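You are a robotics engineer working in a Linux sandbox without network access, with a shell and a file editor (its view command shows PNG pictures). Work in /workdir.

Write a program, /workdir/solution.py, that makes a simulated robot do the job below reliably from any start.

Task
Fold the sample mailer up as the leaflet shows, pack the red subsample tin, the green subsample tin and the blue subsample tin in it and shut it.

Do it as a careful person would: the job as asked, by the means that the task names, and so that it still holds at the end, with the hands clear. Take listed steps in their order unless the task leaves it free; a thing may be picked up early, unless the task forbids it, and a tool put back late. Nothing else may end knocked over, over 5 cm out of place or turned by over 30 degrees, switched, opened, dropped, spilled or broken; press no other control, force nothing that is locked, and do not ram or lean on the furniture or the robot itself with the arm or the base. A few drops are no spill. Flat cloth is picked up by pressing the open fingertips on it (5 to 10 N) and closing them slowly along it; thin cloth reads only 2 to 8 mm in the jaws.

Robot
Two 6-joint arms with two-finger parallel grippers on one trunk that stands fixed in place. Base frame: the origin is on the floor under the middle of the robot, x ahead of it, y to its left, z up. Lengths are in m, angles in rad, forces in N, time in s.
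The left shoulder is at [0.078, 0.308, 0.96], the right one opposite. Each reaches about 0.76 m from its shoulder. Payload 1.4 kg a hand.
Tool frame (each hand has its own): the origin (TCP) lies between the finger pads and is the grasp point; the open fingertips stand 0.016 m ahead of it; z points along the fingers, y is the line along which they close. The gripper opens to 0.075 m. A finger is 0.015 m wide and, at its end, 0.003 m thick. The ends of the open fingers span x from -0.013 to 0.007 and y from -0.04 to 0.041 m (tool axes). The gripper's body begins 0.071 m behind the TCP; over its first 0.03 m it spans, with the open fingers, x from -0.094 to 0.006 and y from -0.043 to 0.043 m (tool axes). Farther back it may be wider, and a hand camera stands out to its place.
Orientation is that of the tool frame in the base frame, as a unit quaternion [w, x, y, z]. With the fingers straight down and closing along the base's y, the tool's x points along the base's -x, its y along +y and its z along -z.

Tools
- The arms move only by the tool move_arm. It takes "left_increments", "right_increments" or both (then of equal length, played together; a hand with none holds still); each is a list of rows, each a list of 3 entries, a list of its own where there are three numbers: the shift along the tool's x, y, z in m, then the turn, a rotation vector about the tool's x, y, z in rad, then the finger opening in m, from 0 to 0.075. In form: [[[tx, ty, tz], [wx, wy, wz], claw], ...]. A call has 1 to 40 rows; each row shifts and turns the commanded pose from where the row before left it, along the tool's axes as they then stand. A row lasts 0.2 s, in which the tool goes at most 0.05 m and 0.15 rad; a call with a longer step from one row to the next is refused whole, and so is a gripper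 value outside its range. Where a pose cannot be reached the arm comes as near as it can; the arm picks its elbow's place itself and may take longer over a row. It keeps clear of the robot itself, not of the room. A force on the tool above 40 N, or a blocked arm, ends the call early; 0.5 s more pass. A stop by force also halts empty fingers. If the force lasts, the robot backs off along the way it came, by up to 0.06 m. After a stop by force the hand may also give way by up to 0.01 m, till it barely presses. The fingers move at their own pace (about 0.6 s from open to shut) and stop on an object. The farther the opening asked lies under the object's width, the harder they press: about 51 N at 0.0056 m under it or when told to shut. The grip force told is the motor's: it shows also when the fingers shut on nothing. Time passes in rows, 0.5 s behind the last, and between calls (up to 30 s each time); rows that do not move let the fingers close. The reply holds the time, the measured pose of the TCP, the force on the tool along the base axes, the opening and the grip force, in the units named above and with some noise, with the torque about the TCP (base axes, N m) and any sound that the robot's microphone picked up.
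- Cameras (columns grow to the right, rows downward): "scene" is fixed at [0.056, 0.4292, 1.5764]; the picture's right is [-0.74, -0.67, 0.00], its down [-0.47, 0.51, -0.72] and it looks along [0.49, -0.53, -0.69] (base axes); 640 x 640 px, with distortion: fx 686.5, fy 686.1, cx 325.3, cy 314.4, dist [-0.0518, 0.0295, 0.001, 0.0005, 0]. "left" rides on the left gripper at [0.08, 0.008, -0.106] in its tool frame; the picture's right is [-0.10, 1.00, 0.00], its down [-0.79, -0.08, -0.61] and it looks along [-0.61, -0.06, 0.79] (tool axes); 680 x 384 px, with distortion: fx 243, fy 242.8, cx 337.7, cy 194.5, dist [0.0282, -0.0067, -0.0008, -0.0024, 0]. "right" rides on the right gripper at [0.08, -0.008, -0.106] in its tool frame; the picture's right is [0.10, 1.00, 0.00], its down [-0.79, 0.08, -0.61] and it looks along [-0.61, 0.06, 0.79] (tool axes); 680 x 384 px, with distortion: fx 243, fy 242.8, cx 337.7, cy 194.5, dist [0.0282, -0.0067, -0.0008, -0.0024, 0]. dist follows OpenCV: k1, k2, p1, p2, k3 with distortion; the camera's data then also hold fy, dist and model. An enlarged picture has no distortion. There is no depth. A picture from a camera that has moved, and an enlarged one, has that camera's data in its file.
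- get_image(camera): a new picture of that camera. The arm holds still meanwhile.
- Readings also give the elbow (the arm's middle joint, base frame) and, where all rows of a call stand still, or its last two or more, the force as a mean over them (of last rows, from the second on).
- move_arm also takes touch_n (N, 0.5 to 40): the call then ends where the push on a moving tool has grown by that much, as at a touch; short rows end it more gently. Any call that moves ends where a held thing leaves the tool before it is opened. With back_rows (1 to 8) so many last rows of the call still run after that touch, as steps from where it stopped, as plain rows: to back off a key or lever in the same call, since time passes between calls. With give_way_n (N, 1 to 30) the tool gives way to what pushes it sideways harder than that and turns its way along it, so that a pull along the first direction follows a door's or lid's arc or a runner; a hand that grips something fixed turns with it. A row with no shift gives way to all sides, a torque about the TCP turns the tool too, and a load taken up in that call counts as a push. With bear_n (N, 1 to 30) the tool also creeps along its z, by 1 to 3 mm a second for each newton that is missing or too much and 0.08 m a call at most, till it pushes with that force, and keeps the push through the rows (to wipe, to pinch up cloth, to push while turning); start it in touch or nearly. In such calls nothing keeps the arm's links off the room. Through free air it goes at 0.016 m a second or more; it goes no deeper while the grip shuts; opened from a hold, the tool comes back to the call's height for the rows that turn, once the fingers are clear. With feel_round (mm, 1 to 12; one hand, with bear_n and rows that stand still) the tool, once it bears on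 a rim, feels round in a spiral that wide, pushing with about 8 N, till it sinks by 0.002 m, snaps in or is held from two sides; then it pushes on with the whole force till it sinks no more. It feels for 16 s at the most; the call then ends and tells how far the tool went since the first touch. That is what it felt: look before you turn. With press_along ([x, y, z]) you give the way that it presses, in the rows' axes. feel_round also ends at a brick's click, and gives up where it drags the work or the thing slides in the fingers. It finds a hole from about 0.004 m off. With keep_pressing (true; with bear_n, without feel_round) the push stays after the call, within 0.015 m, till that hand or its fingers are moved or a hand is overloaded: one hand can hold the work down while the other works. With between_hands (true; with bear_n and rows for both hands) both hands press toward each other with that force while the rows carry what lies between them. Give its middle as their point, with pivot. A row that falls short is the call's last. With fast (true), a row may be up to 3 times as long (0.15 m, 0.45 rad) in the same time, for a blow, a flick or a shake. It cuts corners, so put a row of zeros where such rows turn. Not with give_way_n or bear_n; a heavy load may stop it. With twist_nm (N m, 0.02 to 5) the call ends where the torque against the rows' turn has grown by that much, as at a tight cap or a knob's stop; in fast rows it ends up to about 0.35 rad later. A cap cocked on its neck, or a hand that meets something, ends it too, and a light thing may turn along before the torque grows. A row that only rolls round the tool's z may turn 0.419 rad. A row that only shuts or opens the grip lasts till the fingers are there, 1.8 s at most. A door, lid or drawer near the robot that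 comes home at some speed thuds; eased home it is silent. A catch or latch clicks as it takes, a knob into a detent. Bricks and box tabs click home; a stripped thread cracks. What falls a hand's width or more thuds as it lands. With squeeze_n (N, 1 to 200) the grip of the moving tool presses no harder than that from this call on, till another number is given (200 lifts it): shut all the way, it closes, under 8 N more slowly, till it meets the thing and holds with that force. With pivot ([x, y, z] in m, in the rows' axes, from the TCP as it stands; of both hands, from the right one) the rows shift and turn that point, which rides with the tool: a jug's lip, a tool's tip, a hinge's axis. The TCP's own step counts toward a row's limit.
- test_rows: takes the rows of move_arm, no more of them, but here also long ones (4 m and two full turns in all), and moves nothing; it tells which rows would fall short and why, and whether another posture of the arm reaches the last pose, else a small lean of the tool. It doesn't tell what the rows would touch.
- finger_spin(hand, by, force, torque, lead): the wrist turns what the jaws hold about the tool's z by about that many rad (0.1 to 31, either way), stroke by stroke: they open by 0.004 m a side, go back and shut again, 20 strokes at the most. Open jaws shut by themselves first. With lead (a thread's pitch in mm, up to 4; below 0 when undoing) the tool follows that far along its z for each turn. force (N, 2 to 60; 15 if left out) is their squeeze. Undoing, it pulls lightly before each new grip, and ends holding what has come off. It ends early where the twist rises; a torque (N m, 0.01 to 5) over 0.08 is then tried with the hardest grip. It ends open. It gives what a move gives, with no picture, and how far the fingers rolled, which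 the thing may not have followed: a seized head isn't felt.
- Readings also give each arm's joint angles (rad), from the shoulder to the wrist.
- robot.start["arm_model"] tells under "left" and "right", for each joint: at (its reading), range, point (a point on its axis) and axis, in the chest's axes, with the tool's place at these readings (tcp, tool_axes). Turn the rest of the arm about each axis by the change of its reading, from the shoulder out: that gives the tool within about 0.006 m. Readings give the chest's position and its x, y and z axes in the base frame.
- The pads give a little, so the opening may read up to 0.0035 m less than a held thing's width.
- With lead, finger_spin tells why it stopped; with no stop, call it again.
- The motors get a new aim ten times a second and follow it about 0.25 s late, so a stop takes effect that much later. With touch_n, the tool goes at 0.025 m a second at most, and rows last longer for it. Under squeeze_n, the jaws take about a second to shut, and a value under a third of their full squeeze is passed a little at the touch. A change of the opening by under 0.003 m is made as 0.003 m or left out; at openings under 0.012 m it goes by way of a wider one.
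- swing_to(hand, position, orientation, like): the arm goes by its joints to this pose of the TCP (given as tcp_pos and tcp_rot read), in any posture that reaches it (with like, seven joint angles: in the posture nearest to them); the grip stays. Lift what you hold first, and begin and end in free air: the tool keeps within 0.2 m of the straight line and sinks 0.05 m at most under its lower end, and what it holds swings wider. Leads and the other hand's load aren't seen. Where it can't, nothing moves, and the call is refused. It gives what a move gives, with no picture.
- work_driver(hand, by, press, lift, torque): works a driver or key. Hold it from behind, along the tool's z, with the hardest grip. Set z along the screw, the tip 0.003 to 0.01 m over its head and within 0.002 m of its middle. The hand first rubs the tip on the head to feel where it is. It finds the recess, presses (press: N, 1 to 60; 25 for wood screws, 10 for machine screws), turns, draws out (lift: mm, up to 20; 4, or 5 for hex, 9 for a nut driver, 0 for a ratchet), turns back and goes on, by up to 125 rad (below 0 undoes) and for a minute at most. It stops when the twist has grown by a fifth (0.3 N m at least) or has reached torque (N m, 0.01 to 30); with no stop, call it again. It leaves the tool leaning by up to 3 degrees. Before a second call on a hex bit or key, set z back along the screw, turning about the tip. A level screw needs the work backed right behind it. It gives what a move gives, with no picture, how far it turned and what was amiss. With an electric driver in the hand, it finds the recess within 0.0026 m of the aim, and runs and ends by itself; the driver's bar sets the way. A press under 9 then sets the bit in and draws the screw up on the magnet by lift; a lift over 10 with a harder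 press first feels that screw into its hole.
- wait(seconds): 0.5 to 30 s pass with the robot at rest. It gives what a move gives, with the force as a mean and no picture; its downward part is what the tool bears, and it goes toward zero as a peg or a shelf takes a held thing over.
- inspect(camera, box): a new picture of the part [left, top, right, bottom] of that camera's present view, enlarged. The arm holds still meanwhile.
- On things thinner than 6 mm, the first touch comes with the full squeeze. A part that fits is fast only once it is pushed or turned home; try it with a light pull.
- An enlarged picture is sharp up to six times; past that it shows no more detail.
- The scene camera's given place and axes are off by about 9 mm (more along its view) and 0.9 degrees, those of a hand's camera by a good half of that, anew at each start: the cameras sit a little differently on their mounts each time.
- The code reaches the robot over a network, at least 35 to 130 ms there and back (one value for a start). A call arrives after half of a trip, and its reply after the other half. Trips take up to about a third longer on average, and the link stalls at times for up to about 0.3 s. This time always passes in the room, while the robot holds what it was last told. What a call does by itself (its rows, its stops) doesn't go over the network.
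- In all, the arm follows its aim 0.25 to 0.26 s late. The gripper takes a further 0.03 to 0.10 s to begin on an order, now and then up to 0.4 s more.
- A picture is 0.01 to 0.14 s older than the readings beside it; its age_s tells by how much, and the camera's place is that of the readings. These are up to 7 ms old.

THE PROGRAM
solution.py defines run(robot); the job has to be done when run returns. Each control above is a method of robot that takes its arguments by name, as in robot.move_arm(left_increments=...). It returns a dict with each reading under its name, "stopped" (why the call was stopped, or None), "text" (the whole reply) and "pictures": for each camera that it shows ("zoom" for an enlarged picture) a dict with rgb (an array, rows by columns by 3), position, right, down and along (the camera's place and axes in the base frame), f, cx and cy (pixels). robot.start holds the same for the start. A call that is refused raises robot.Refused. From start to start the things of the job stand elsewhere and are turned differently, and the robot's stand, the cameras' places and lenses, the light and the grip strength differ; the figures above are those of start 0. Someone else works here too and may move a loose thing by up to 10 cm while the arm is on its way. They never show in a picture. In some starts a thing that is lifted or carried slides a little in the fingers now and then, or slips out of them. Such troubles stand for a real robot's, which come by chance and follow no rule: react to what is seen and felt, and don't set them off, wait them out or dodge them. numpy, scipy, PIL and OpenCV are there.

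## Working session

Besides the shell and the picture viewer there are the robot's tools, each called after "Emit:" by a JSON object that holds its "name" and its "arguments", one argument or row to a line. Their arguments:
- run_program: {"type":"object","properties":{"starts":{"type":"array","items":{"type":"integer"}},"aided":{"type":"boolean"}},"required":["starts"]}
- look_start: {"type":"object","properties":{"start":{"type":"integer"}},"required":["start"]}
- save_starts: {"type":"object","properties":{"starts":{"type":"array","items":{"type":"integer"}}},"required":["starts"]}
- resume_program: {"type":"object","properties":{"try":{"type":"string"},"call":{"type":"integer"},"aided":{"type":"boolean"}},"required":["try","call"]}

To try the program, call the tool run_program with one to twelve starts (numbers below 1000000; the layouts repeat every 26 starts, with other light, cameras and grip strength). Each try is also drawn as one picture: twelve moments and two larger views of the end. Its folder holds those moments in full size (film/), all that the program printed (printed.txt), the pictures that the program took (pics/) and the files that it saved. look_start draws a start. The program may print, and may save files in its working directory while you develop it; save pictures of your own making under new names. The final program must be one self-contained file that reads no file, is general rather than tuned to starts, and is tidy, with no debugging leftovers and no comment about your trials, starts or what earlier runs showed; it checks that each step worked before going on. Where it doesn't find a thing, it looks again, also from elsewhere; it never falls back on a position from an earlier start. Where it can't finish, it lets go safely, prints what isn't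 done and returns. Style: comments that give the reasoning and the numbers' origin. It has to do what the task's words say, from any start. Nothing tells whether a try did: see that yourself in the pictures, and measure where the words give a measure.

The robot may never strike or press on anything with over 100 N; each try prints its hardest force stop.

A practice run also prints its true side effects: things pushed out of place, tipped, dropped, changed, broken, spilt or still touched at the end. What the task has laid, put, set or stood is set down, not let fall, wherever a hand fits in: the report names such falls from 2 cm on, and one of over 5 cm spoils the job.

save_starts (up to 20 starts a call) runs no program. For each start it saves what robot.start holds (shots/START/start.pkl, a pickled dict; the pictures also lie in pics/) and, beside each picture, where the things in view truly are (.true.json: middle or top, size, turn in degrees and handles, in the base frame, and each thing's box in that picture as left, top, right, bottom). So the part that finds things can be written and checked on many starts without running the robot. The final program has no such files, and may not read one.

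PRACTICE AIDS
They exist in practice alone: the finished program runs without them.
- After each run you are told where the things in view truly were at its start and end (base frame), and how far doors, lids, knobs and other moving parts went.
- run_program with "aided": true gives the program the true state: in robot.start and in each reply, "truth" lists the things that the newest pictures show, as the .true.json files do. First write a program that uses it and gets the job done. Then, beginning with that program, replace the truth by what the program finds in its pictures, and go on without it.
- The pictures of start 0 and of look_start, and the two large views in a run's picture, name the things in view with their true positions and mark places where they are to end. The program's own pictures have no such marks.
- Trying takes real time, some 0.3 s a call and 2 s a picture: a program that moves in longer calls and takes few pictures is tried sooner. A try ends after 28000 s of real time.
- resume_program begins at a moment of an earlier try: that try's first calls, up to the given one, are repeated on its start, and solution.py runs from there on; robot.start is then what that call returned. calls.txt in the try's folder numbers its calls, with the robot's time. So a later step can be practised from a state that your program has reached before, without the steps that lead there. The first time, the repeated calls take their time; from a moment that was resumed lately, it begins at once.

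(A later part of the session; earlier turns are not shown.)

```bash
cd /workdir && cat src/b_cal.py src/c_mailer.py
```

```text
# ---------------------------------------------------------------- pictures

class View:
    """A picture with its camera's place and axes (columns: right, down, along)."""

    def __init__(self, picture):
        self.picture = picture
        self.rgb = cv2.GaussianBlur(picture["rgb"].astype(np.float32), (0, 0), 0.7)
        self.place = np.array(picture["position"], float)
        self.axes = Rotation.from_matrix(np.array([picture[k] for k in ("right", "down", "along")]).T).as_matrix()

    def project(self, points, place=None, axes=None):
        """Pixels of points, and whether the picture shows them."""
        pic = self.picture
        local = (points - (self.place if place is None else place)) @ (self.axes if axes is None else axes)
        ahead = local[..., 2] > 0.45 * np.linalg.norm(local, axis=-1)     # the lens model holds to 63 degrees
        x, y = (local[..., i] / np.where(ahead, local[..., 2], 1) for i in (0, 1))
        k1, k2, p1, p2, k3 = pic.get("dist", (0, 0, 0, 0, 0))
        r2 = x * x + y * y
        gain = 1 + r2 * (k1 + r2 * (k2 + r2 * k3))
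        x, y = x * gain + 2 * p1 * x * y + p2 * (r2 + 2 * x * x), y * gain + p1 * (r2 + 2 * y * y) + 2 * p2 * x * y
        pixels = np.stack([pic["cx"] + pic["f"] * x, pic["cy"] + pic.get("fy", pic["f"]) * y], -1)
        inside = ((pixels > 3) & (pixels < np.array(self.rgb.shape[1::-1]) - 4)).all(-1)
        return pixels, ahead & inside

    def sample(self, pixels):
        pixels = pixels.astype(np.float32)
        return cv2.remap(self.rgb, pixels[..., 0], pixels[..., 1], cv2.INTER_LINEAR, borderMode=cv2.BORDER_REPLICATE)


# Straight cut edges of the flat blank's right half (mm), card on their left hand.
FLAT_EDGES = [[(10.7, -109.3), (90, -109.3)],
              [(91, -107.3), (112.5, -105.7), (136.7, -91.5), (136.7, -58.5)],
              [(137, -52.7), (151.8, -52.7)], [(153, -48.5), (213.7, -46), (213.7, -10)],
              [(213.7, 10), (213.7, 46), (153, 48.5)], [(151.8, 52.7), (137, 52.7)],
              [(136.7, 58.5), (136.7, 91.5), (112.5, 105.7), (100, 106.6)],
              [(106.4, 123.6), (115.4, 132.1), (130.2, 154.2), (130.2, 185.7), (83, 201.7)],
              [(76.7, 210), (76.7, 238)], [(55, 260), (0, 260)],
              [(84, -11), (84, 11)], [(88.7, 11), (88.7, -11)]]
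CARD = 0.0028       # thickness of the card (m)


def edge_points(lines, spacing=4.0):
    """Points along polylines and their mirror images, with the outward normals (mm)."""
    points, normals = [], []
    for line in lines:
        for a, b in zip(np.array(line[:-1], float), np.array(line[1:], float)):
            length, along = np.linalg.norm(b - a), unit(b - a)
            count = max(1, int((length - 3) / spacing))
            for share in (np.arange(count) + 0.5) / count:
                points.append(a + along * (1.5 + share * (length - 3)))
                normals.append((along[1], -along[0]))
    return [np.r_[a, np.array(a) * [-1, 1]] for a in (points, normals)]


def locate_camera(view, centre, yaw, guess=None, reaches=(24, 16, 10, 6, 4, 3, 3)):
    """Correct a camera's pose until the flat blank's edges lie on those in its picture.

    Returns the shift and turn, their information matrix and the count of edge points that agree.
    """
    points, normals = edge_points(FLAT_EDGES)
    frame = rot("z", yaw)
    points = np.c_[points / 1000, np.full(len(points), CARD)] @ frame.T + centre
    normals = np.c_[normals, np.zeros(len(normals))] @ frame.T
    x = np.zeros(6) if guess is None else guess.copy()
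    prior = np.diag(np.r_[[0.02] * 3, [0.08] * 3] ** -2.0)

    def shown(where, x):
        return view.project(where, view.place + x[:3], turn(x[3:]) @ view.axes)

    for reach in reaches:
        # Where the cut face shows, the edge is as vague as that face is wide.
        sight = view.place + x[:3] - points
        face = np.clip((sight * normals).sum(1) / sight[:, 2], 0, 9)
        where = points - np.outer(face > 0, UP * CARD / 2)
        pixels, good = shown(where, x)
        tangent = unit(shown(where + 1e-4 * np.cross(UP, normals), x)[0] - pixels + 1e-12)
        across = tangent[:, ::-1] * [1, -1]
        scale = ((shown(where + 1e-3 * normals, x)[0] - pixels) * across).sum(1)
        across *= np.sign(scale)[:, None]
        offsets = np.arange(-reach - 2, reach + 2.01, 0.5)
        colour = view.sample(pixels[:, None] + offsets[:, None] * across[:, None])
        bright, brown = colour.sum(2), colour[..., 0] - colour[..., 2]
        hand = (bright < 150) & (brown < 0.07 * bright + 3)
        hand = cv2.dilate(hand.astype(np.uint8), np.ones((1, 11))) > 0
        fall = (brown[:, :-4] - brown[:, 4:]) * ~hand[:, 2:-2] * (brown > 0.1 * bright)[:, :-4]
        fall = fall * np.exp(-0.5 * (offsets[2:-2] / (1.2 * reach)) ** 2)
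        peak, each = fall[:, 1:-1].argmax(1) + 1, np.arange(len(fall))
        a, b, c = (fall[each, peak + i] for i in (-1, 0, 1))
        found = offsets[2:-2][peak] + 0.25 * (a - c) / np.minimum(a - 2 * b + c, -1e-6)
        good &= (b > 10) & (b >= a) & (b >= c)
        jacobian = np.stack([((shown(where, x + d)[0] - pixels) * across).sum(1) for d in np.eye(6) * 1e-5], 1) / 1e-5
        sigma = np.hypot(0.3, 0.7 * face * np.abs(scale))
        coarse, change = reach / 4 * (reach > 3), np.zeros(6)
        for _ in range(8):
            miss = found - jacobian @ change
            weight = 0.3 * good / (sigma ** 2 + coarse ** 2 / 2) / (1 + (miss / np.hypot(2 * sigma, coarse)) ** 2) ** 2
            information = jacobian.T @ (jacobian * weight[:, None])
            change = np.linalg.solve(information + prior, jacobian.T @ (weight * found) - prior @ x)
        x += change
    return x, information + prior, int((good & (np.abs(found - jacobian @ change) < 2.5 * sigma)).sum())


class Sight:
    """A hand camera's picture with the state of its arm."""

    def __init__(self, robot, arm):
        self.arm, self.view = arm, View(robot.get_image(camera=arm.hand)["pictures"][arm.hand])
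        self.q = arm.q_read + arm.bend(arm.q_read) - arm.cal[:6]
        tcp, axes = arm.read_pose
        self.mount = axes.T @ (self.view.place - tcp) - [0, 0, TIP], axes.T @ self.view.axes
        self.update()

    def update(self):
        """Put the view where the arm's present calibration says it was."""
        cal = self.arm.cal
        self.tip, axes = self.arm.place(self.q + cal[:6])
        self.view.place = self.tip + axes @ (self.mount[0] + cal[6:9])
        self.view.axes = axes @ turn(cal[9:12]) @ self.mount[1]


def calibration_slopes(arm, q, mount):
    """How the camera's pose, taken about the fingertips, changes with the 18 calibration values."""
    tcp, axes, jacobian, _ = arm.chain(q)
    slopes = np.zeros((6, 18))
    slopes[:, :6] = jacobian
    slopes[:3, :6] -= skew(TIP * axes[:, 2]) @ jacobian[3:]
    slopes[:3, 6:9] = slopes[3:, 9:12] = axes
    slopes[:3, 9:12] = skew(axes @ mount) @ axes
    slopes[:3, 12:15] = slopes[3:, 15:] = np.eye(3)
    slopes[:3, 15:] = -skew(tcp + TIP * axes[:, 2] - arm.foot)
    return slopes


POSE_NOISE = np.r_[[0.0005] * 3, [0.0017] * 3]      # what the arm model leaves unexplained (m, rad)


def calibrate(arms, batches):
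    """Fit both arms' calibration and the blank's poses to camera poses measured against the blank.

    Each batch is a dict of the blank's centre and yaw while it lay still, and the sights of it.
    """
    size = 36 + 3 * len(batches)
    prior = np.r_[CAL_SPREAD, CAL_SPREAD, [0.05, 0.05, 0.2] * len(batches)] ** -2.0
    if ANCHOR: prior[36:39] = 1e10
    for _ in range(6):
        normal = np.diag(prior)
        right_side = -prior * np.r_[arms["left"].cal, arms["right"].cal, np.zeros(size - 36)]
        for number, batch in enumerate(batches):
            frame = rot("z", batch["yaw"])
            for sight in batch["sights"]:
                sight.update()
                arm, lever = sight.arm, sight.tip - sight.view.place
                spin = rotvec(frame @ sight.seen[1] @ sight.view.axes.T)
                miss = np.r_[frame @ sight.seen[0] + batch["centre"] - sight.view.place + np.cross(spin, lever), spin]
                slopes = np.zeros((6, size))
                first = 18 * HANDS.index(arm.hand)
                slopes[:, first:first + 18] = calibration_slopes(arm, sight.q + arm.cal[:6], sight.mount[0])
                first = 36 + 3 * number
                slopes[0, first] = slopes[1, first + 1] = slopes[5, first + 2] = -1
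                slopes[:3, first + 2] = -np.cross(UP, sight.tip - batch["centre"])
                carry = np.block([[np.eye(3), -skew(lever)], [np.zeros((3, 3)), np.eye(3)]])
                weight = np.linalg.inv(carry @ sight.spread @ carry.T + np.diag(POSE_NOISE ** 2))
                sight.miss = math.sqrt(miss @ weight @ miss / 6)
                weight /= 1 + (sight.miss / 3) ** 2
                normal += slopes.T @ weight @ slopes
                right_side += slopes.T @ weight @ miss
        change = np.linalg.solve(normal, right_side)
        arms["left"].cal += change[:18]
        arms["right"].cal += change[18:36]
        for batch, (dx, dy, spin) in zip(batches, change[36:].reshape(-1, 3)):
            batch["centre"] = batch["centre"] + [dx, dy, 0]
            batch["yaw"] += math.degrees(spin)
    for arm in arms.values():
        arm.tip, arm.axes = arm.place(arm.q_read + arm.bend(arm.q_read))
        arm.aim = Aim(*arm.place(arm.q + arm.bend(arm.q)), arm.aim.opening)


def measure_against_blank(sight, batch):
    """Add a sight to the batch if the flat blank's outline is found in it."""
    guesses = [np.zeros(6)] + [np.r_[0, 0, 0, 0.06 * axis] for axis in np.r_[np.eye(3), -np.eye(3)]]
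    x, information, count = max((locate_camera(sight.view, batch["centre"], batch["yaw"], guess)
                                 for guess in guesses), key=lambda fit: fit[2])
    if count < 70:
        return False
    frame = rot("z", batch["yaw"])
    sight.seen = frame.T @ (sight.view.place + x[:3] - batch["centre"]), frame.T @ turn(x[3:]) @ sight.view.axes
    sight.spread = np.linalg.inv(information)
    batch["sights"].append(sight)
    return True


CAMERA_AT = np.array([0.08, 0, -0.122])     # the hand camera, from the fingertips, in tool axes (m)
CAMERA_LOOKS = np.array([-0.61, 0, 0.79])


def calibration_aims(arm, target, count, taken, lowest):
    """Poses that look at the target and between them tell most about the arm's calibration."""
    random = np.random.default_rng(len(taken))
    candidates = []
    for _ in range(600):
        axes = (rot("x", arm.side * random.uniform(-10, 45)) @ rot("y", random.uniform(-35, 25))
                @ rot("z", arm.side * random.uniform(-50, 120)) @ DOWN)
        looks = axes @ CAMERA_LOOKS
        if looks[2] > -0.5:
            continue
        camera = target + np.r_[random.uniform(-0.09, 0.09, 2), 0] - looks * random.uniform(0.2, 0.36)
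        aim = Aim(camera - axes @ CAMERA_AT, axes, 0.0)
        # Stay ahead of the robot's own shelf, above the tins and on this arm's side.
        if not (TABLE + lowest < aim.tip[2] < TABLE + lowest + 0.1 and camera[2] > TABLE + 0.1
                and camera[0] > 0.25 and aim.tip[0] > 0.25 and arm.side * aim.tip[1] < 0.08):
            continue
        try:
            q = arm.posture(aim, arm.q, 0.12)
        except OutOfReach:
            continue
        candidates.append((aim, q, calibration_slopes(arm, q, CAMERA_AT) / POSE_NOISE[:, None]))
        if len(candidates) == 60:
            break
    known = np.diag(CAL_SPREAD ** -2.0)
    for q in taken:
        slopes = calibration_slopes(arm, q, CAMERA_AT) / POSE_NOISE[:, None]
        known += slopes.T @ slopes
    chosen = []
    while candidates and len(chosen) < count:
        chosen.append(candidates.pop(int(np.argmax([np.linalg.slogdet(known + s.T @ s)[1] for _, _, s in candidates]))))
        known += chosen[-1][2].T @ chosen[-1][2]
    return [aim for aim, q, _ in sorted(chosen, key=lambda candidate: arm.side * -candidate[1][5])]


# ---------------------------------------------------------------- the mailer

def mirrored(half):
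    return half + [(-u, v) for u, v in reversed(half)]


EAR = [(90, 54.5), (132.5, 54.5), (136.7, 58.5), (136.7, 91.5), (112.5, 105.7), (90, 107.3)]

# The blank as measured flat (mm): u runs along the front wall, v toward the lid.
# Each panel: its parent, the way it extends from its crease, the crease's place that way, its outline.
PANELS = {
    "base": (None, (0, 0), 0, mirrored([(93.2, -51.5), (93.2, 51.5)])),
    "front": ("base", (0, -1), 51.5, mirrored([(90, -109.3), (90, -51.5)])),
    "back": ("base", (0, 1), 51.5, mirrored([(90, 51.5), (90, 109.4)])),
    "lid": ("back", (0, 1), 109.4, mirrored([(81.7, 109.4), (81.7, 209.2)])),
    "tuck": ("lid", (0, 1), 209.2, mirrored([(76.7, 209.2), (76.7, 238), (73.8, 249), (65.7, 257), (55, 260)])),
}
for _hand, _side in (("right", 1), ("left", -1)):
    for _name, _parent, _crease, _outline in (
            ("front ear", "front", 90, [(u, -v) for u, v in reversed(EAR)]),
            ("back ear", "back", 90, EAR),
            ("outer", "base", 93.2, [(93.2, -51.5), (101, -52.7), (151.3, -52.7), (151.3, 52.7), (101, 52.7), (93.2, 51.5)]),
            ("top", f"{_hand} outer", 151.3, [(151.3, -48.5), (158, -48.3), (158, 48.3), (151.3, 48.5)]),
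            ("inner", f"{_hand} top", 158, [(158, -48.3), (213.7, -46), (213.7, 46), (158, 48.3)]),
            ("wing", "lid", 81.7, [(81.7, 111.5), (92, 114), (106.4, 123.6), (115.4, 132.1), (130.2, 154.2),
                                   (130.2, 185.7), (81.7, 202)])):
        PANELS[f"{_hand} {_name}"] = (_parent, (_side, 0), _crease, [(_side * u, v) for u, v in _outline[::_side]])


def within(outline, points, margin=0.0):
    """Which points (mm) lie in a convex, anticlockwise outline, at least margin from its edge."""
    corners = np.array(outline, float)
    along = unit(np.roll(corners, -1, 0) - corners)
    offset = points[..., None, :2] - corners
    return (along[:, 0] * offset[..., 1] - along[:, 1] * offset[..., 0]).min(-1) > margin


class Mailer:
    """The mailer's pose on the table and the angle of each crease (degrees, 0 is flat)."""

    def __init__(self, centre, yaw, angles=()):
        self.centre, self.yaw = np.array(centre, float), yaw
        self.angles = {**dict.fromkeys(PANELS, 0.0), **dict(angles)}
        self.axes = rot("z", yaw)
        self.frames = {}

    def folded(self, angles):
        return Mailer(self.centre, self.yaw, {**self.angles, **angles})

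    def at(self, u, v, z):
        """A point given in mm from the middle of the base, z from the table."""
        return self.centre + self.axes @ [u, v, z] / 1000

    def frame(self, name):
        """Axes and origin that take a panel's flat coordinates to where it now is."""
        if name not in self.frames:
            parent, way, crease, _ = PANELS[name]
            if parent is None:
                self.frames[name] = self.axes, self.centre + UP * CARD / 2
            else:
                axes, origin = self.frame(parent)
                way = np.array([*way, 0.0])
                fold = rot(np.cross(way, UP), self.angles[name])
                self.frames[name] = axes @ fold, origin + axes @ (way - fold @ way) * crease / 1000
        return self.frames[name]

    def on(self, name, u, v, z=0.0):
        """A point of a panel; z (mm) counts from the card's middle toward the box's inside."""
        axes, origin = self.frame(name)
        return origin + axes @ [u, v, z] / 1000

    def flat(self, name, points):
        """Points in a panel's flat coordinates (mm)."""
        axes, origin = self.frame(name)
        return (points - origin) @ axes * 1000

    def hand(self, spin=0, lean_u=0, lean_v=0):
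        """Tool axes. Unspun, the camera is toward the front wall and the jaws close along u;
        spun by 90 it is toward +u. The hand's body then leans toward +u and toward +v."""
        return self.axes @ rot("x", -lean_v) @ rot("y", lean_u) @ rot("z", spin + 90) @ DOWN


def finger_edges(opening=0.0, length=50):
    """Points on the outer edges of both fingers, from the point between the tips, in tool axes (m)."""
    back = np.arange(0, length + 1, 1.0)
    thick = np.interp(back, (0, 20, 40, 55), (2.5, 7, 12.5, 22)) + opening * 500
    wide = np.interp(back, (0, 40, 60), (-6, -40, -94))
    return np.concatenate([np.c_[x + 0 * back, side * thick, -back] for x in (6, wide) for side in (1, -1)]) / 1000


def touching(mailer, name, u, v, axes, force=0.0, drag=(0, 0), also=()):
    """The aim at which shut fingers, their tip behind (u, v), just bear on a panel's outer face."""
    frame = mailer.frame(name)[0]
    tip = mailer.on(name, u, v)
    points = mailer.flat(name, tip + finger_edges() @ axes.T)
    over = np.any([within(PANELS[panel][3], points) for panel in (name, *also)], 0)
    return Aim(tip - frame[:, 2] * (points[over, 2].max() / 1000 + CARD / 2), axes, 0.0, frame @ [*drag, force])
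```

```bash
cd /workdir && cat prims.py
```

```text
def pry(x,jobs,end=22,squeeze=12,down=18,start=-2.3,gap=67):
    g=x.g; m=x.model()
    def Q(lean,F=0,z=2.8,gap=gap,wc=gap+8):
        o={}
        for hand,(heel,way,spin) in jobs.items():
            way=m.axes@np.array([*way,0.0]); base=m.hand(spin); f=np.sign(base[:,1]@way)
            R=rot(np.cross(way,UP),lean)@base
            o[hand]=Aim(m.at(*heel,z+2.5*max(0,math.sin(math.radians(lean))))+f*gap/2000*R[:,1],R,wc/1000,-F*UP)
        return o
    def seq(*qs): return {h:[q[h] for q in qs] for h in jobs}
    G=gap+8; late=down if end<25 else 11
    g.travel(Q(start,0,50,G)); g.move(Q(start,0,12,G)); g.settle(*jobs)
    g.move(seq(Q(start,0,2.8,G),Q(start,down,2.8,G)),step=0.005)
    g.move(Q(start,down,wc=0),hold=5,squeeze_n=squeeze)
    g.move(seq(Q(20,down,wc=0,gap=gap-4),Q(end,late,wc=0,gap=gap-4)),swing=0.05); x.look('crack',''.join(h[0] for h in jobs))
    g.move(Q(end,late,gap=gap-4),hold=3,squeeze_n=200); g.move(seq(Q(end,0,3,G),Q(end/2,0,30,G),Q(0,0,60,G))); x.look('re','',update=True)
def hold(x,hand,u,v,lu,lv,F=20,w=0,spin=None,above=50):
    side=x.g.arms[hand].side
    H=lambda z,F=0:x.T(u,v,z,90*side if spin is None else spin,lu,lv,w,(0,-0.006*lv*F,-F),low=True)
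    x.g.travel({hand:H(above)}); x.g.move({hand:H(10)},step=0.008); x.g.settle(hand); x.g.move({hand:[H(2.8),H(2.8,F)]},step=0.005)
    return H
def fork(m,ax,depth,force,u=65,opening=0.04):
    tip=m.on('front',u,-109.3,-1.4)+depth/1000*ax[:,2]
    tip-=ax[:,2]*max(0,TABLE+0.003+0.006*abs(ax[2,0])+0.0025*abs(ax[2,1])-tip[2])/-ax[2,2]
    return Aim(tip+ax[:,1]*np.sign(ax[:,1]@m.axes[:,1])*opening/2,ax,opening,force)
def tilted(m,th):
    a=m.folded({'back':th}); R=rot(m.axes[:,0],-th); p=m.at(0,51.5,1.4)
    a.frames={'base':(R@m.axes,p+R@(m.at(0,0,1.4)-p))}; return a
def lift_base(x):
    T=x.T; g=x.g; m=x.model(); ax=m.hand(90,8,-25); V=m.axes[:,1]; f0=m.angles['front']
    def Lf(th,k=1,f=None,depth=16):
        a=tilted(m.folded({'front':f0 if f is None else f}),th); e=a.on('front',65,-109.3); r=unit(m.at(65,51.5,0)-e)
        return fork(a,ax,min(depth,((e[2]-TABLE)*1000-2)/0.9),k*(np.interp(th,(25,60),(2.5,0.8))*r+np.interp(th,(10,30),(2.2,1.2))*np.cross(m.axes[:,0],r)))
    p=Lf(0,0); back=p.but(tip=p.tip-0.012*V)
    x.move(R=back.but(tip=back.tip+0.05*UP))
    H=hold(x,'left',-45,85,-22,0,w=30)
    x.move(R=back.but(tip=back.tip+0.006*UP)); g.settle('right'); x.move(R=[back,p,p.but(push=2.5*V)],step=0.004)
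    x.move(R=[Lf(0,1,f0+4),Lf(0,1,15),Lf(0,1,22)],step=0.006)
    x.move(R=[Lf(t,1,22) for t in (3,10,20,30,40,50,60,72)],step=0.01); x.look('lift'); chk('72',tilted(m,70),H(2.8),Lf(70))
    e=Lf(30,0)
    x.move(R=[Lf(72,0,20),Lf(50,0,15),e,e.but(tip=e.tip-0.025*V),e.but(tip=e.tip-0.025*V+0.05*UP),T(260,-20,170,60,30,0)],step=0.02)
    x.move(L=[H(2.8),H(10),T(-45,50,70,-90,-22,0)],step=0.01); x.look('free',update=True)
def wing_sweep(x,top=163):
    T=x.T; g=x.g
    H=lambda z,F=0:T(-30,0,z,-90,-18,-7,0,(0,0,-F),low=True)
    a=g.arms['left'].aim.but(push=np.zeros(3)); x.move(L=[a,a.but(tip=a.tip+0.008*UP),H(10)],step=0.01); g.settle('left'); x.move(L=[H(2.8),H(2.8,20)],step=0.005)
    x.look('held',update=True)
    if MOCK: x.ang.update(bw=30,fw=50)
    m=x.model(); U=m.axes[:,0]; V=m.axes[:,1]
    def W(th,sw,p,opening=0,M=0.17,down=None,u=94,r=126):
        a=m.folded({'back':th,'right wing':p}); fr=a.frame('back')[0]; t=math.radians(th)
        F=fr@[0,0,M/r*1000] if down is None else -down*UP-V*(M/r*1000+down*math.cos(t))/math.sin(t)
        q=Aim(a.on('right wing',u,51.5+r),rot(U,th-90)@rot(UP,-p)@m.hand(90,90-sw),opening,F); chk(th,a,H(2.8) if th<90 else None,q); return q
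    th=m.angles['back']; w0=W(th,-5,28,0.046,0); n=m.frame('back')[0][:,2]; w1=w0.but(tip=w0.tip-0.013*n); out=w1.but(tip=w1.tip+U*0.05)
    x.travel(R=out.but(tip=out.tip+UP*0.06)); x.move(R=out); g.settle('right'); x.move(R=w1,step=0.01)
    x.move(R=[w0.but(opening=0.02)]); x.move(R=w0.but(opening=0),squeeze_n=10,hold=4)
    for t,sw,p in ((42,3,26),(54,10,22),(66,20,15),(78,32,5),(89,35,-5)):
        g.follow('right',[W(t,sw,p)],step=0.012,most=2)
    x.move(R=W(89,35,-3),squeeze_n=200,hold=3,leaning=True); x.move(R=W(89,35,-3,down=10),leaning=True); x.look('89')
    x.move(L=[H(2.8),H(10),T(-40,-10,70,-90,-18,-10),T(-200,-40,90,-90,-18,-5),T(-215,40,110,-90,-15,8)],step=0.03)
    Wd=lambda t,d,M:W(t,35,np.interp(t,(89,110,150),(-3,-6,-22)),down=d,M=M)
    x.move(R=[Wd(*k) for k in ((98,10,0.18),(108,8,0.19),(120,6,0.19),(140,4.5,0.24))],step=0.008,leaning=True); x.look('140',update=True)
    x.save('d0'); back_press(x,Wd,top)
    x.move(R=Wd(134,3,0.16))
    x.move(R=[Wd(*k) for k in ((120,5,0.12),(105,7,0.06),(94,7,0),(94,0,0))],step=0.012)
    e=W(94,35,0,0.04,0); x.move(R=e,hold=2); e=e.but(tip=e.tip-0.04*e.axes[:,2]); x.move(R=[e,e.but(tip=e.tip+m.axes@[0.06,-0.03,0])]); x.look('rest',update=True)
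def back_press(x,Wd,top=163):
    g=x.g; m=x.model(); V=m.axes[:,1]
    def P(th,F=0,gap=0):
        a=m.folded({'back':th}); p=Aim(a.on('back',-45,51.5+45,-1.4-gap)+0.003*UP,m.hand(-90,-25,3),0,-F*(UP+V*np.interp(th,(130,150),(0.27,0.05))))
        chk(f'P{th}',a,p,Wd(min(th,150),0,0)); return p
    p=P(134,0,8); out=p.but(tip=p.tip+0.02*UP+0.01*V)
    x.move(L=[out.but(tip=out.tip-0.1*m.axes[:,0]+0.02*UP),out,p]); x.move(L=[P(136),P(140,7)],step=0.005); x.look('on')
    for t,F in ((150,13),(157,18),(top,22)):
        x.move(L=P(t,F),R=Wd(min(t,150),1.5,0.08),step=0.004)
    x.robot.wait(seconds=8); x.look('pressed')
    x.move(L=[P(152,6),P(140,4)],R=[Wd(146,2,0.1),Wd(138,3,0.15)],step=0.006); x.look('back')
    x.move(L=[P(136),p,out,out.but(tip=out.tip-0.1*m.axes[:,0]+0.02*UP),x.T(-240,20,110,-90,-20,0)],step=0.02); x.look('left')
def poke_back(x,hand,top=97):
    g=x.g; s=g.arms[hand].side; m=x.model(); U=m.axes[:,0]*s
    def K(th,F=0,gap=0):
        a=m.folded({'back':th}); fr=a.frame('back')[0]; ax=rot(m.axes[:,0],th-90)@m.hand(s*90,s*58)
        p=Aim(a.on('lid',s*92,51.5+112,-1.4-gap+20),ax,0.04,fr[:,2]*F); chk(f'K{th}',a,**{hand[0].upper():p}); return p
    th=m.angles['back']; p=K(th,0,15); out=p.but(tip=p.tip-0.06*p.axes[:,2])
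    g.travel({hand:out}); g.move({hand:p}); g.follow(hand,[K(top,0.8)],step=0.008,most=1); x.look('poke',hand[0])
    g.move({hand:K(84,0,4)},step=0.008); p=g.arms[hand].aim; g.move({hand:p.but(tip=p.tip-0.06*p.axes[:,2])}); x.look('rest',hand[0],update=True)
def front_sweep(x,top=104):
    g=x.g; T=x.T
    H=hold(x,'left',-38,24,-22,0,w=36,F=22,above=60); x.look('held',update=True)
    m=x.model(); V=m.axes[:,1]; th=m.angles['front']; W=0.026
    def Fk(t,k=1):
        ax=m.hand(90,np.interp(t,(40,90),(12,28)),-40); a=m.folded({'front':t}); fr=a.frame('front')[0]
        F=k*(fr@[0,np.interp(t,(20,50),(1.5,0)),np.interp(t,(th,th+10,50),(1.5,3.5,3.2))])
        p=fork(a,ax,np.interp(t,(th,50),(8,10)),F,u=40,opening=W)
        q=Aim(a.on('front',40,-51.5-48,-1.4)+ax[:,1]*np.sign(ax[:,1]@V)*W/2,ax,W,F)
        p=p.toward(q,np.interp(t,(40,55),(0,1))); chk(t,a,H(2.8),p); return p
    p=Fk(th,0); back=p.but(tip=p.tip-0.014*V)
    x.travel(R=back.but(tip=back.tip+0.07*UP))
    x.move(R=back.but(tip=back.tip+0.006*UP)); g.settle('right'); x.move(R=[back,p,p.but(push=1.5*V)],step=0.004)
    g.crank('right',Fk,th,50); x.look('50')
    if not MOCK and x.ang['fw']<35: raise Trouble('fork')
    g.crank('right',Fk,50,top,lead=16)
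    x.look('top')
    e=Fk(40,0); x.move(R=[Fk(t,0) for t in (90,70,55)]+[e,e.but(tip=e.tip-0.015*V),e.but(tip=e.tip-0.015*V+0.04*UP),T(200,-60,110,90,28,-15)],step=0.015); x.look('rest',update=True)
    return H
def ear(x,hand,wall,top=138,r=32):
    g=x.g; s=g.arms[hand].side; other=HANDS[s<0]; m=x.model(); U=m.axes[:,0]*s; sv=1 if wall=='back' else -1
    name=f'{hand} {wall} ear'; t0=m.angles[name]
    if sv<0: P=((90,75,45,-10),(120,90,42,0))
    elif t0<38: P=((-12,-30,42,-14),(10,-30,44,-28),(50,-30,44,-30),(70,-30,46,-36),(92,-30,50,-34)); top=94
    else: P=((45,80,45,-32),(70,80,43,-28),(110,80,42,-26),(138,80,38,-30))
    def E(t,F=1.6,gap=0):
        a=m.folded({name:t}); k,*cs=zip(*P)
        spin,lu,lv=[np.interp(t,k,c) for c in cs]
        p=touching(a,name,s*(90+r),sv*(51.5+22),m.hand(s*spin,s*lu,lv),F); p=p.but(tip=p.tip-gap*a.frame(name)[0][:,2])
        if t<=top: chk(f'{name} {t}',a,**{hand[0].upper():p,other[0].upper():g.arms[other].aim})
        return p
    p=E(t0,0,0.009); out=p.but(tip=p.tip+0.04*U+0.01*UP)
    x.g.travel({hand:out.but(tip=out.tip+0.01*UP)}); g.move({hand:[out,p]})
    g.crank(hand,E,t0,top,lead=20,most=2.5); x.robot.wait(seconds=6)
    x.look(name,hand[0])
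    e=E(top-62,0); g.move({hand:[E(top-25,0),E(top-45,0),e,e.but(tip=e.tip+0.04*U),e.but(tip=e.tip+0.08*U+0.05*UP)]},step=0.02); x.look('rest',hand[0],update=True)
    if MOCK: x.ang[hand[0]+wall[0]+'e']=top-50
DEBUG=False
def ears(x,hand,top=138):
    for wall in ('back','front'):
        for _ in range(3):
            ear(x,hand,wall,top)
            if x.ang[hand[0]+wall[0]+'e']>68: break
        else: raise Trouble('ear')
def unhold(x,hand,up=70):
    a=x.g.arms[hand].aim; a=a.but(push=np.zeros(3)); x.g.move({hand:[a,a.but(tip=a.tip+0.008*UP),a.but(tip=a.tip+up/1000*UP)]},step=0.02)
def jaw(m,s,point,lean,opening,finger,push=(0,0,0),lv=0):
    ax=m.hand(0,s*lean,lv); out=ax[:,1]*np.sign(ax[:,1]@m.axes[:,0]*s)
    return Aim(point-finger*out*opening/2,ax,opening,push)
def side(x,hand,V=-18,LV=-27,skip=False):
    g=x.g; s=g.arms[hand].side; other=HANDS[s<0]; m=x.model(); U=m.axes[:,0]*s; I=hand+' inner'; O=hand+' outer'; W=0.044
    def S(o,t,i): return m.folded({O:o,hand+' top':t,I:i})
    def ck(tag,a,p): chk(tag,a,**{hand[0].upper():p,other[0].upper():g.arms[other].aim}); return p
    def look(tag): x.look2(tag,hand)
    i0=m.angles[I]+m.angles[hand+' top']
    def A(o,k=1,r=39):
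        a=S(o,np.interp(o,(0,25),(0,8*k)),np.interp(o,(0,4,25),(i0,i0+10,18+7*k))); fr=a.frame(I)[0]; lv=np.interp(o,(30,80),(0,LV-8))
        e=a.on(I,s*213.7,V,-1.4); d=min(0.012,(e[2]-TABLE-0.003)/math.cos(math.radians(48)))
        F=k*fr@[-s*np.interp(o,(8,25),(0.8,-0.3)),0,1.2]
        p=jaw(m,s,e+d*m.hand(0,s*48)[:,2],48,W,1,F); q=jaw(m,s,a.on(I,s*(158+r),V,-1.4),48,W,1,F,lv)
        return ck(o,a,p.toward(q,np.interp(o,(10,28),(0,1))))
    def B(f,gap=0):
        k=(66,124,156,180,204,230); I_=lambda *v:np.interp(f,k,v)
        o=I_(47,92,92,91,90,89); t=I_(3,9,36,56,76,82); a=S(o,t,f-o-t); lean=I_(48,44,28,18,16,8)
        F=a.frame(I)[0]@[s*I_(0,0.3,1.6,2,2,1.4),0,I_(0,1.5,3.8,3.8,3.6,2.2)]
        return ck(f'B{f}',a,jaw(m,s,a.on(I,s*(158+I_(12,12,12,13,15,28)),V,-1.4-gap)+0.002*UP,lean,I_(40,40,40,40,40,38)/1000,-1,F,I_(-10,LV-8,LV-4,LV-2,LV-2,LV)))
    if not skip:
        p=A(0,0); out=p.but(tip=p.tip+0.022*U)
        g.travel({hand:out.but(tip=out.tip+0.04*UP)}); g.move({hand:out.but(tip=out.tip+0.005*UP)}); g.settle(hand); g.move({hand:[out,p]},step=0.006)
        g.crank(hand,A,0,28,lead=7,most=2); x.look('28',hand[0])
        if not MOCK and x.ang.get(hand[0]+'ow',0)<12: raise Trouble('outer')
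        g.crank(hand,A,28,92,lead=14,most=2); look('92'); x.robot.wait(seconds=3)
        if not MOCK and x.ang.get(hand[0]+'ow',0)<70: raise Trouble('outer')
        e=A(42,0); e=e.but(tip=e.tip-0.035*e.axes[:,2]); q=B(66,16); e2=q.but(tip=q.tip-0.05*q.axes[:,2])
        g.move({hand:[A(75,0.5),A(58,0),A(42,0),e,e2,q,B(66,6)]},step=0.015); look('free'); x.save('g'+hand[0])
    if skip: g.move({hand:B(66,6)})
    for a,b in ((66,124),(124,160),(160,204),(204,230)):
        g.crank(hand,B,a,b,lead=24,most=3); look(str(b))
        if not MOCK and x.ang.get(hand[0]+'ow',0)<75: raise Trouble('outer')
    x.save('h'+hand[0])
def hold_wall(x,hand,F=18,to=88,u=62,lean=28):
    g=x.g; s=g.arms[hand].side; m=x.model()
    def H(th,w,F=0,h=35,M=0):
        a=m.folded({'front':th}); p=Aim(a.on('front',s*u,-51.5-h),rot(m.axes[:,0],90-th)@m.hand(s*90,s*lean),w,-F*UP); chk(f'H{th}',a,**{hand[0].upper():p}); return p
    th=m.angles['front']
    g.travel({hand:H(th,0.03,h=100)}); g.move({hand:[H(th,0.03,h=65),H(th,0.03)]}); g.settle(hand)
    g.move({hand:H(th,0)},hold=4,squeeze_n=200)
    g.move({hand:[H(t,0,f) for t,f in ((th,4),((th+to)/2,8),(to,10),(to,F))]},swing=0.06); x.look('pinch',hand[0],update=True)
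    return H
def let_go(x,hand):
    g=x.g; s=g.arms[hand].side; a=g.arms[hand].aim.but(push=np.zeros(3))
    g.move({hand:a}); g.move({hand:a.but(opening=0.025)},hold=1); a=a.but(opening=0.025)
    g.move({hand:[a.but(tip=a.tip+0.05*UP),a.but(tip=a.tip+0.06*UP+0.16*s*x.M[:,0]-0.03*x.M[:,1])]})
def latch(x,hand,V=-18,LV=-27,h=14,sq=30):
    g=x.g; arm=g.arms[hand]; s=arm.side; x.look('b',hand[0],update=True); m=x.model(); c0=getattr(g,'clicks',0)
    def Ro(lean,F,gap=0):
        a=math.radians(abs(lean)); d=(h+9.5*math.sin(a))/math.cos(a) if lean>0 else h; w=9.5*math.cos(a)+d*math.sin(a)+gap
        p=jaw(m,s,m.at(s*(85.1-gap/2 if lean>0 else 94.6+gap/2),V,61-d),-lean,w/1000,-1 if lean>0 else 1,-F*UP,LV).but(opening=w/1000 if gap else 0)
        chk(lean,m,**{hand[0].upper():p,HANDS[s<0][0].upper():g.arms[HANDS[s<0]].aim}); return p
    def look(t): x.look2(t,hand)
    C=lambda z,w:jaw(m,s,m.at(s*94.6,V,z),0,w,1,(0,0,0),LV)
    g.move({hand:[C(36,0.028),C(35,0.016),C(35,0.0095).but(opening=0)]},step=0.002,swing=0.05,hold=3); look('deep')
    g.move({hand:C(35,0.0095).but(opening=0.013)},hold=1); g.move({hand:Ro(0,0,3.5)},step=0.005); g.settle(hand); look('13')
    g.move({hand:Ro(0,0)},hold=6,squeeze_n=sq); look('shut')
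    for lean in (14,19,24):
        g.move({hand:Ro(lean,8)},swing=0.04); look(f'roll {lean}')
        if getattr(g,'clicks',0)>c0: break
    else:
        if not MOCK: raise Trouble('click')
    g.move({hand:arm.aim.but(opening=0.026,push=np.zeros(3))},hold=2,squeeze_n=200)
    p=Ro(0,0,18); g.move({hand:[p,p.but(tip=p.tip+0.05*UP)]},step=0.02); look('out')
def tin(x,hand,at,u,v=0):
    g=x.g; arm=g.arms[hand]; s=arm.side; m=x.model(); at=np.array([*at[:2],TABLE])
    def pick(at):
        d=at-arm.foot; az=math.degrees(math.atan2(d[1],d[0]))
        for lean in range(6,70,4):
            ax=rot('z',az)@rot('y',-lean)@DOWN
            G=lambda z,w:Aim(at+UP*z/1000+ax[:,2]*0.003,ax,w)
            if arm.reaches([G(50,0.07),G(9,0.07)],0.1): break
        log('lean',lean)
        g.travel({hand:G(45,0.072)}); g.settle(hand); g.move({hand:G(10,0.072)},step=0.015); g.settle(hand)
        g.move({hand:G(10,0.046)},hold=1); g.move({hand:G(10,0)},hold=3,squeeze_n=30); log(x.show('grip',hand[0]))
        return lean,G,(arm.tip[2]-TABLE)*1000
    a=arm.aim; g.move({hand:a.but(tip=m.at(s*200,-30,105))})
    lean,G,dz=pick(at)
    if lean>12:
        spot=m.at(s*215,-20,0); S=lambda z,w:Aim(spot+UP*(z+dz)/1000+m.hand(s*20)@rot('y',-lean)[:,2]*0.003*[1,1,0],m.hand(s*20)@rot('y',-lean),w)
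        g.move({hand:[G(22,0),S(14,0)]}); g.move({hand:S(1,0)},step=0.005); g.move({hand:S(1,0.06)},hold=2,squeeze_n=200); g.move({hand:S(35,0.07)})
        lean,G,dz=pick(spot)
    ax=m.hand(s*90,s*6)
    home=lambda w,z=95:Aim(m.at(s*190,-25,z),ax,w)
    P=lambda z,w=0,vv=v:Aim(m.at(u,vv,z+dz),ax,w)
    g.move({hand:[G(25,0),home(0,25),home(0,85),P(74,0,-10)]}); g.move({hand:P(45,0,-4)}); g.settle(hand); g.move({hand:[P(12),P(4)]},step=0.012); x.look('down',hand[0]); chk('P',m,**{hand[0].upper():P(3,0.047)})
    g.move({hand:P(4,0.047)},hold=2,squeeze_n=200); g.move({hand:[P(30,0.047),P(74,0.047,-10)]}); r=x.look('up',hand[0],update=True)
    g.move({hand:home(0.05)})
    if not MOCK: log([(np.round(x.model().flat('base',np.array(t['centre']))).tolist(),t['tilt']) for t in things(r) if 'tin' in t['name']])
def lid_back(x,hand,top=56):
    g=x.g; s=g.arms[hand].side; other=HANDS[s<0]; m=x.model()
    def L(t,F=3,gap=0):
        a=m.folded({'lid':-t}); ax=m.hand(s*90,s*32,np.interp(t,(0,55),(-38,-20))); n=a.frame('lid')[0][:,2]
        p=Aim(a.on('lid',s*52,109.4+75,1.4+2.5+gap),ax,0,-F*n); chk(t,a,**{hand[0].upper():p,other[0].upper():g.arms[other].aim}); return p
    t0=-m.angles['lid']; p=L(t0,0,8); out=L(t0,0,40); out=out.but(tip=out.tip+0.04*s*m.axes[:,0])
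    g.travel({hand:out}); g.move({hand:p}); g.crank(hand,L,t0,top,lead=18,most=2); x.look('back',hand[0])
    g.move({hand:[L(35,0),L(10,0),out]}); x.look('rest',hand[0],update=True)
    if MOCK: x.ang['l']=-22
def wing(x,hand,P=12,top=163):
    g=x.g; arm=g.arms[hand]; s=arm.side; other=HANDS[s<0]; m=x.model(); U=m.axes[:,0]*s; name=hand+' wing'; l0=m.angles['lid']; f0=m.angles[name]
    ax=rot(m.axes[:,0],-8)@rot(UP,-s*P)@m.hand(s*90,s*68); back=ax[:,1]*np.sign(ax[:,1]@m.axes[:,1]); W=0.056
    def ck(tag,a,p): chk(tag,a,**{hand[0].upper():p,other[0].upper():g.arms[other].aim}); return p
    def A(f,k=1,gap=0):
        a=m.folded({name:f,'lid':l0+k*np.interp(f,(f0,f0+15,90,120),(0,4,0,-4))})
        F=k*np.interp(f,(f0,f0+25),(0.5,2))*a.frame(name)[0][:,2]
        return ck(f,a,Aim(a.on(name,s*(81.7+np.interp(f,(60,120),(32,36))),109.4+56,-1.4-gap-np.interp(f,(0,90),(5,0)))+back*W/2,ax,W,F))
    def C(depth,w):
        a=m.folded({name:150}); corner=a.on('lid',s*83,109.4+58,-2)
        return ck('C',a,Aim(corner+ax[:,2]*depth/1000-back*w/2000,ax,w/1000))
    p=A(f0,0,8); out=p.but(tip=p.tip-0.045*ax[:,2])
    g.travel({hand:out.but(tip=out.tip+0.02*UP)}); g.move({hand:[out,p]})
    for a,b in ((f0,95),(95,128)):
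        g.crank(hand,A,a,b,lead=22,most=2.5); x.look2(f'w{b}',hand)
    g.move({hand:[C(36,44),C(45,36),C(48,31)]},step=0.005,hold=1); x.look2('clamp',hand)
    x.robot.wait(seconds=6)
    g.move({hand:[C(45,44),C(25,58),C(-10,62),C(-50,62)]},step=0.012); x.look('rest',hand[0],update=True); x.ang['l']=l0; x.look2('rest',hand)
    if MOCK: x.ang[hand[0]+'lw']=92
def wing_crack(x,hand,top=98,sw=20):
    g=x.g; arm=g.arms[hand]; s=arm.side; other=HANDS[s<0]; m=x.model(); name=hand+' wing'; l0=m.angles['lid']; f0=m.angles[name]
    def Pn(f,lid,w=0,depth=12):
        a=m.folded({name:f,'lid':lid}); fr=a.frame(name)[0]; c,sn=math.cos(math.radians(sw)),math.sin(math.radians(sw))
        z=fr@[-s*c,-sn,0]; X=fr@[s*sn,-c,0]; p=Aim(a.on(name,s*(81.7+depth),109.4+58),np.c_[X,np.cross(z,X),z],w)
        chk(f,a,**{hand[0].upper():p,other[0].upper():g.arms[other].aim}); return p
    l1=max(l0,-14); f1=max(f0,6); p=Pn(f1,l1,0.045); out=p.but(tip=p.tip-0.06*p.axes[:,2])
    g.travel({hand:out.but(tip=out.tip+0.02*UP)}); g.move({hand:[out,p]}); g.jaws(hand,0.012,2); g.jaws(hand,0,4,squeeze_n=200); x.look2('pinched',hand)
    g.move({hand:[Pn(f,np.interp(f,(f1,50),(l1,-4))) for f in np.linspace(f1,top,7)[1:]]},swing=0.08); x.robot.wait(seconds=4); x.look2('top',hand)
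    g.move({hand:[Pn(f,-4) for f in (80,62)]}); g.jaws(hand,0.04,2); p=Pn(62,-4,0.04); g.move({hand:p.but(tip=p.tip-0.06*p.axes[:,2])})
    g.travel({hand:Pn(15,-10,0.056,75)}); x.ang['l']=l0-1; x.look2('rest',hand)
    if MOCK: x.ang.update({hand[0]+'lw':52,'l':-16})
def tuck_crack(x,hand,top=96,lat=50,U=45):
    g=x.g; arm=g.arms[hand]; s=arm.side; other=HANDS[s<0]; m=x.model(); l0=m.angles['lid']; b0=m.angles['tuck']
    def Pn(b,lid,w=0,r=22,off=0):
        a=m.folded({'tuck':b,'lid':lid}); p=Aim(a.on('tuck',s*U,209.2+r),rot(m.axes[:,0],b+lid+off)@m.hand(s*90,s*lat),w)
        chk(b,a,**{hand[0].upper():p,other[0].upper():g.arms[other].aim}); return p
    off=max(0,6-b0-l0); p=Pn(b0,l0,0.056,off=off); out=p.but(tip=p.tip-0.065*p.axes[:,2])
    g.travel({hand:out.but(tip=out.tip+0.03*s*m.axes[:,0])}); g.move({hand:[out,p]}); g.move({hand:Pn(b0+off,l0,0.012)}); g.jaws(hand,0,4,squeeze_n=200); x.look2('pinched',hand)
    g.move({hand:[Pn(b,min(l0,76-b)) for b in np.linspace(b0+off,top,7)[1:]]},swing=0.08); x.robot.wait(seconds=4); x.look2('top',hand)
    g.move({hand:[Pn(b,l0) for b in (top-20,top-42)]}); g.jaws(hand,0.04,2); p=Pn(top-42,l0,0.04); g.move({hand:p.but(tip=p.tip-0.07*p.axes[:,2])}); x.look2('rest',hand)
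    if MOCK: x.ang['tf']=50
def shut(x,hand,B=120,r=31,U=0,lat=20,skip=False):
    g=x.g; arm=g.arms[hand]; s=arm.side; other=HANDS[s<0]; m=x.model(); l0=m.angles['lid']; b0=m.angles['tuck']; now={'l':4,'tf':B}; V=m.axes[:,1]
    def look(t,least=0):
        q=x.zoom(x.W(0,0,70),0.3); q2=x.robot.inspect(camera=hand,box=[120,0,560,300]); a={}
        for rep in (q,q2):
            if not MOCK: a.update({''.join(w[0] for w in t['name'].split()[2:]):t['now'] for t in things(rep) if 'now' in t})
        log(x.show(t),'|',' '.join(f"{k}={a[k]:.0f}" for k in ('l','tf') if k in a),angles(q).split(' t')[0]); now.update(a)
        if now['tf']<least: raise Trouble('tuck')
    def axes(th): return rot(m.axes[:,0],th)@m.hand(s*90,s*lat)
    def K(l,b,th,w,F=0,gap=0,tilt=0):
        a=m.folded({'lid':l,'tuck':b}); ax=axes(th); back=ax[:,1]*np.sign(ax[:,1]@m.axes[:,1]); p=a.on('tuck',s*U,209.2+r,-1.4-gap)
        q=Aim(p+back*w/2,ax,w,-F*rot(m.axes[:,0],tilt)@UP); chk(f'K{l}',a,**{hand[0].upper():q,other[0].upper():g.arms[other].aim}); return q
    def A(b):
        return K(np.interp(b,(b0,70,90,105,125),(l0,-5,-1,1,4)),b,np.interp(b,(b0,90),(14,3)),0.046,np.interp(b,(b0,100),(0.3,3.8)))
    if not skip:
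        p=K(l0,b0,14,0.046,0,8); q=p.but(tip=p.tip+0.025*UP); g.travel({hand:q.but(tip=q.tip+s*0.15*m.axes[:,0]-0.02*m.axes[:,1])}); g.move({hand:[q,p]}); g.settle(hand); look('at')
        for bs in ((65,80),(90,100),(108,116),(B,)):
            g.follow(hand,[A(b) for b in bs],most=2.5,within=0.003,step=0.006); look(f'bent {bs[-1]}',bs[-1]-20)
        x.save('t')
    def Fence(u,gap,F=0,z=36):
        p=Aim(m.at(-s*u,58.9+gap,z),rot(UP,s*np.interp(u,(60,120),(0,15)))@m.hand(0,-s*58),0,-F*V); chk('F',m.folded({'lid':6,'tuck':116}),**{hand[0].upper():arm.aim,other[0].upper():p}); return p
    g.move({other:g.arms[other].aim.but(tip=m.at(-s*190,20,130))}); g.travel({other:Fence(150,12,z=70)}); g.move({other:[Fence(110,12,z=50),Fence(60,8,z=40),Fence(12,7)]}); g.move({other:[Fence(12,0),Fence(12,0,0.8)]},step=0.003); look('fence')
    x.save('t2')
    for ls in ((12,20),(27,34),(42,50),(57,62),(69,)):
        g.move({hand:[K(l,B,max(2,l-30),0.039,4.2,tilt=l*0.8) for l in ls],other:Fence(12,0,np.interp(ls[-1],(30,60),(0.8,2)))},step=0.005); look(str(ls[-1]),95)
    x.save('u')
    def D(l,th,w,F,d=70):
        a=m.folded({'lid':l}); ax=axes(th); back=ax[:,1]*np.sign(ax[:,1]@m.axes[:,1])
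        return Aim(a.on('lid',s*U,109.4+d,-1.4)-back*w/2,ax,w,-F*UP)
    g.move({hand:[D(71,25,0.042,2),D(73,12,0.045,2),D(75,5,0.048,2)],other:[Fence(12,0,0.5),Fence(12,6)]},step=0.006); look('up')
    g.move({other:[Fence(60,8,z=40),Fence(110,12,z=50),Fence(150,12,z=70)]}); g.travel({other:Aim(x.W(-s*175,-10,150),rot(UP,6*s)@m.hand(-s*90,-s*68),0.075)}); x.save('w')
    g.move({hand:[D(80,5,0.048,3),D(90,5,0.048,5),D(92,5,0.048,8)]},step=0.005); look('down'); x.robot.wait(seconds=12)
    p=D(90,5,0.048,0); g.move({hand:[p,p.but(tip=p.tip+0.01*UP),p.but(tip=p.tip+0.06*UP)]},step=0.01); look('free'); x.robot.wait(seconds=20); look('later')
```

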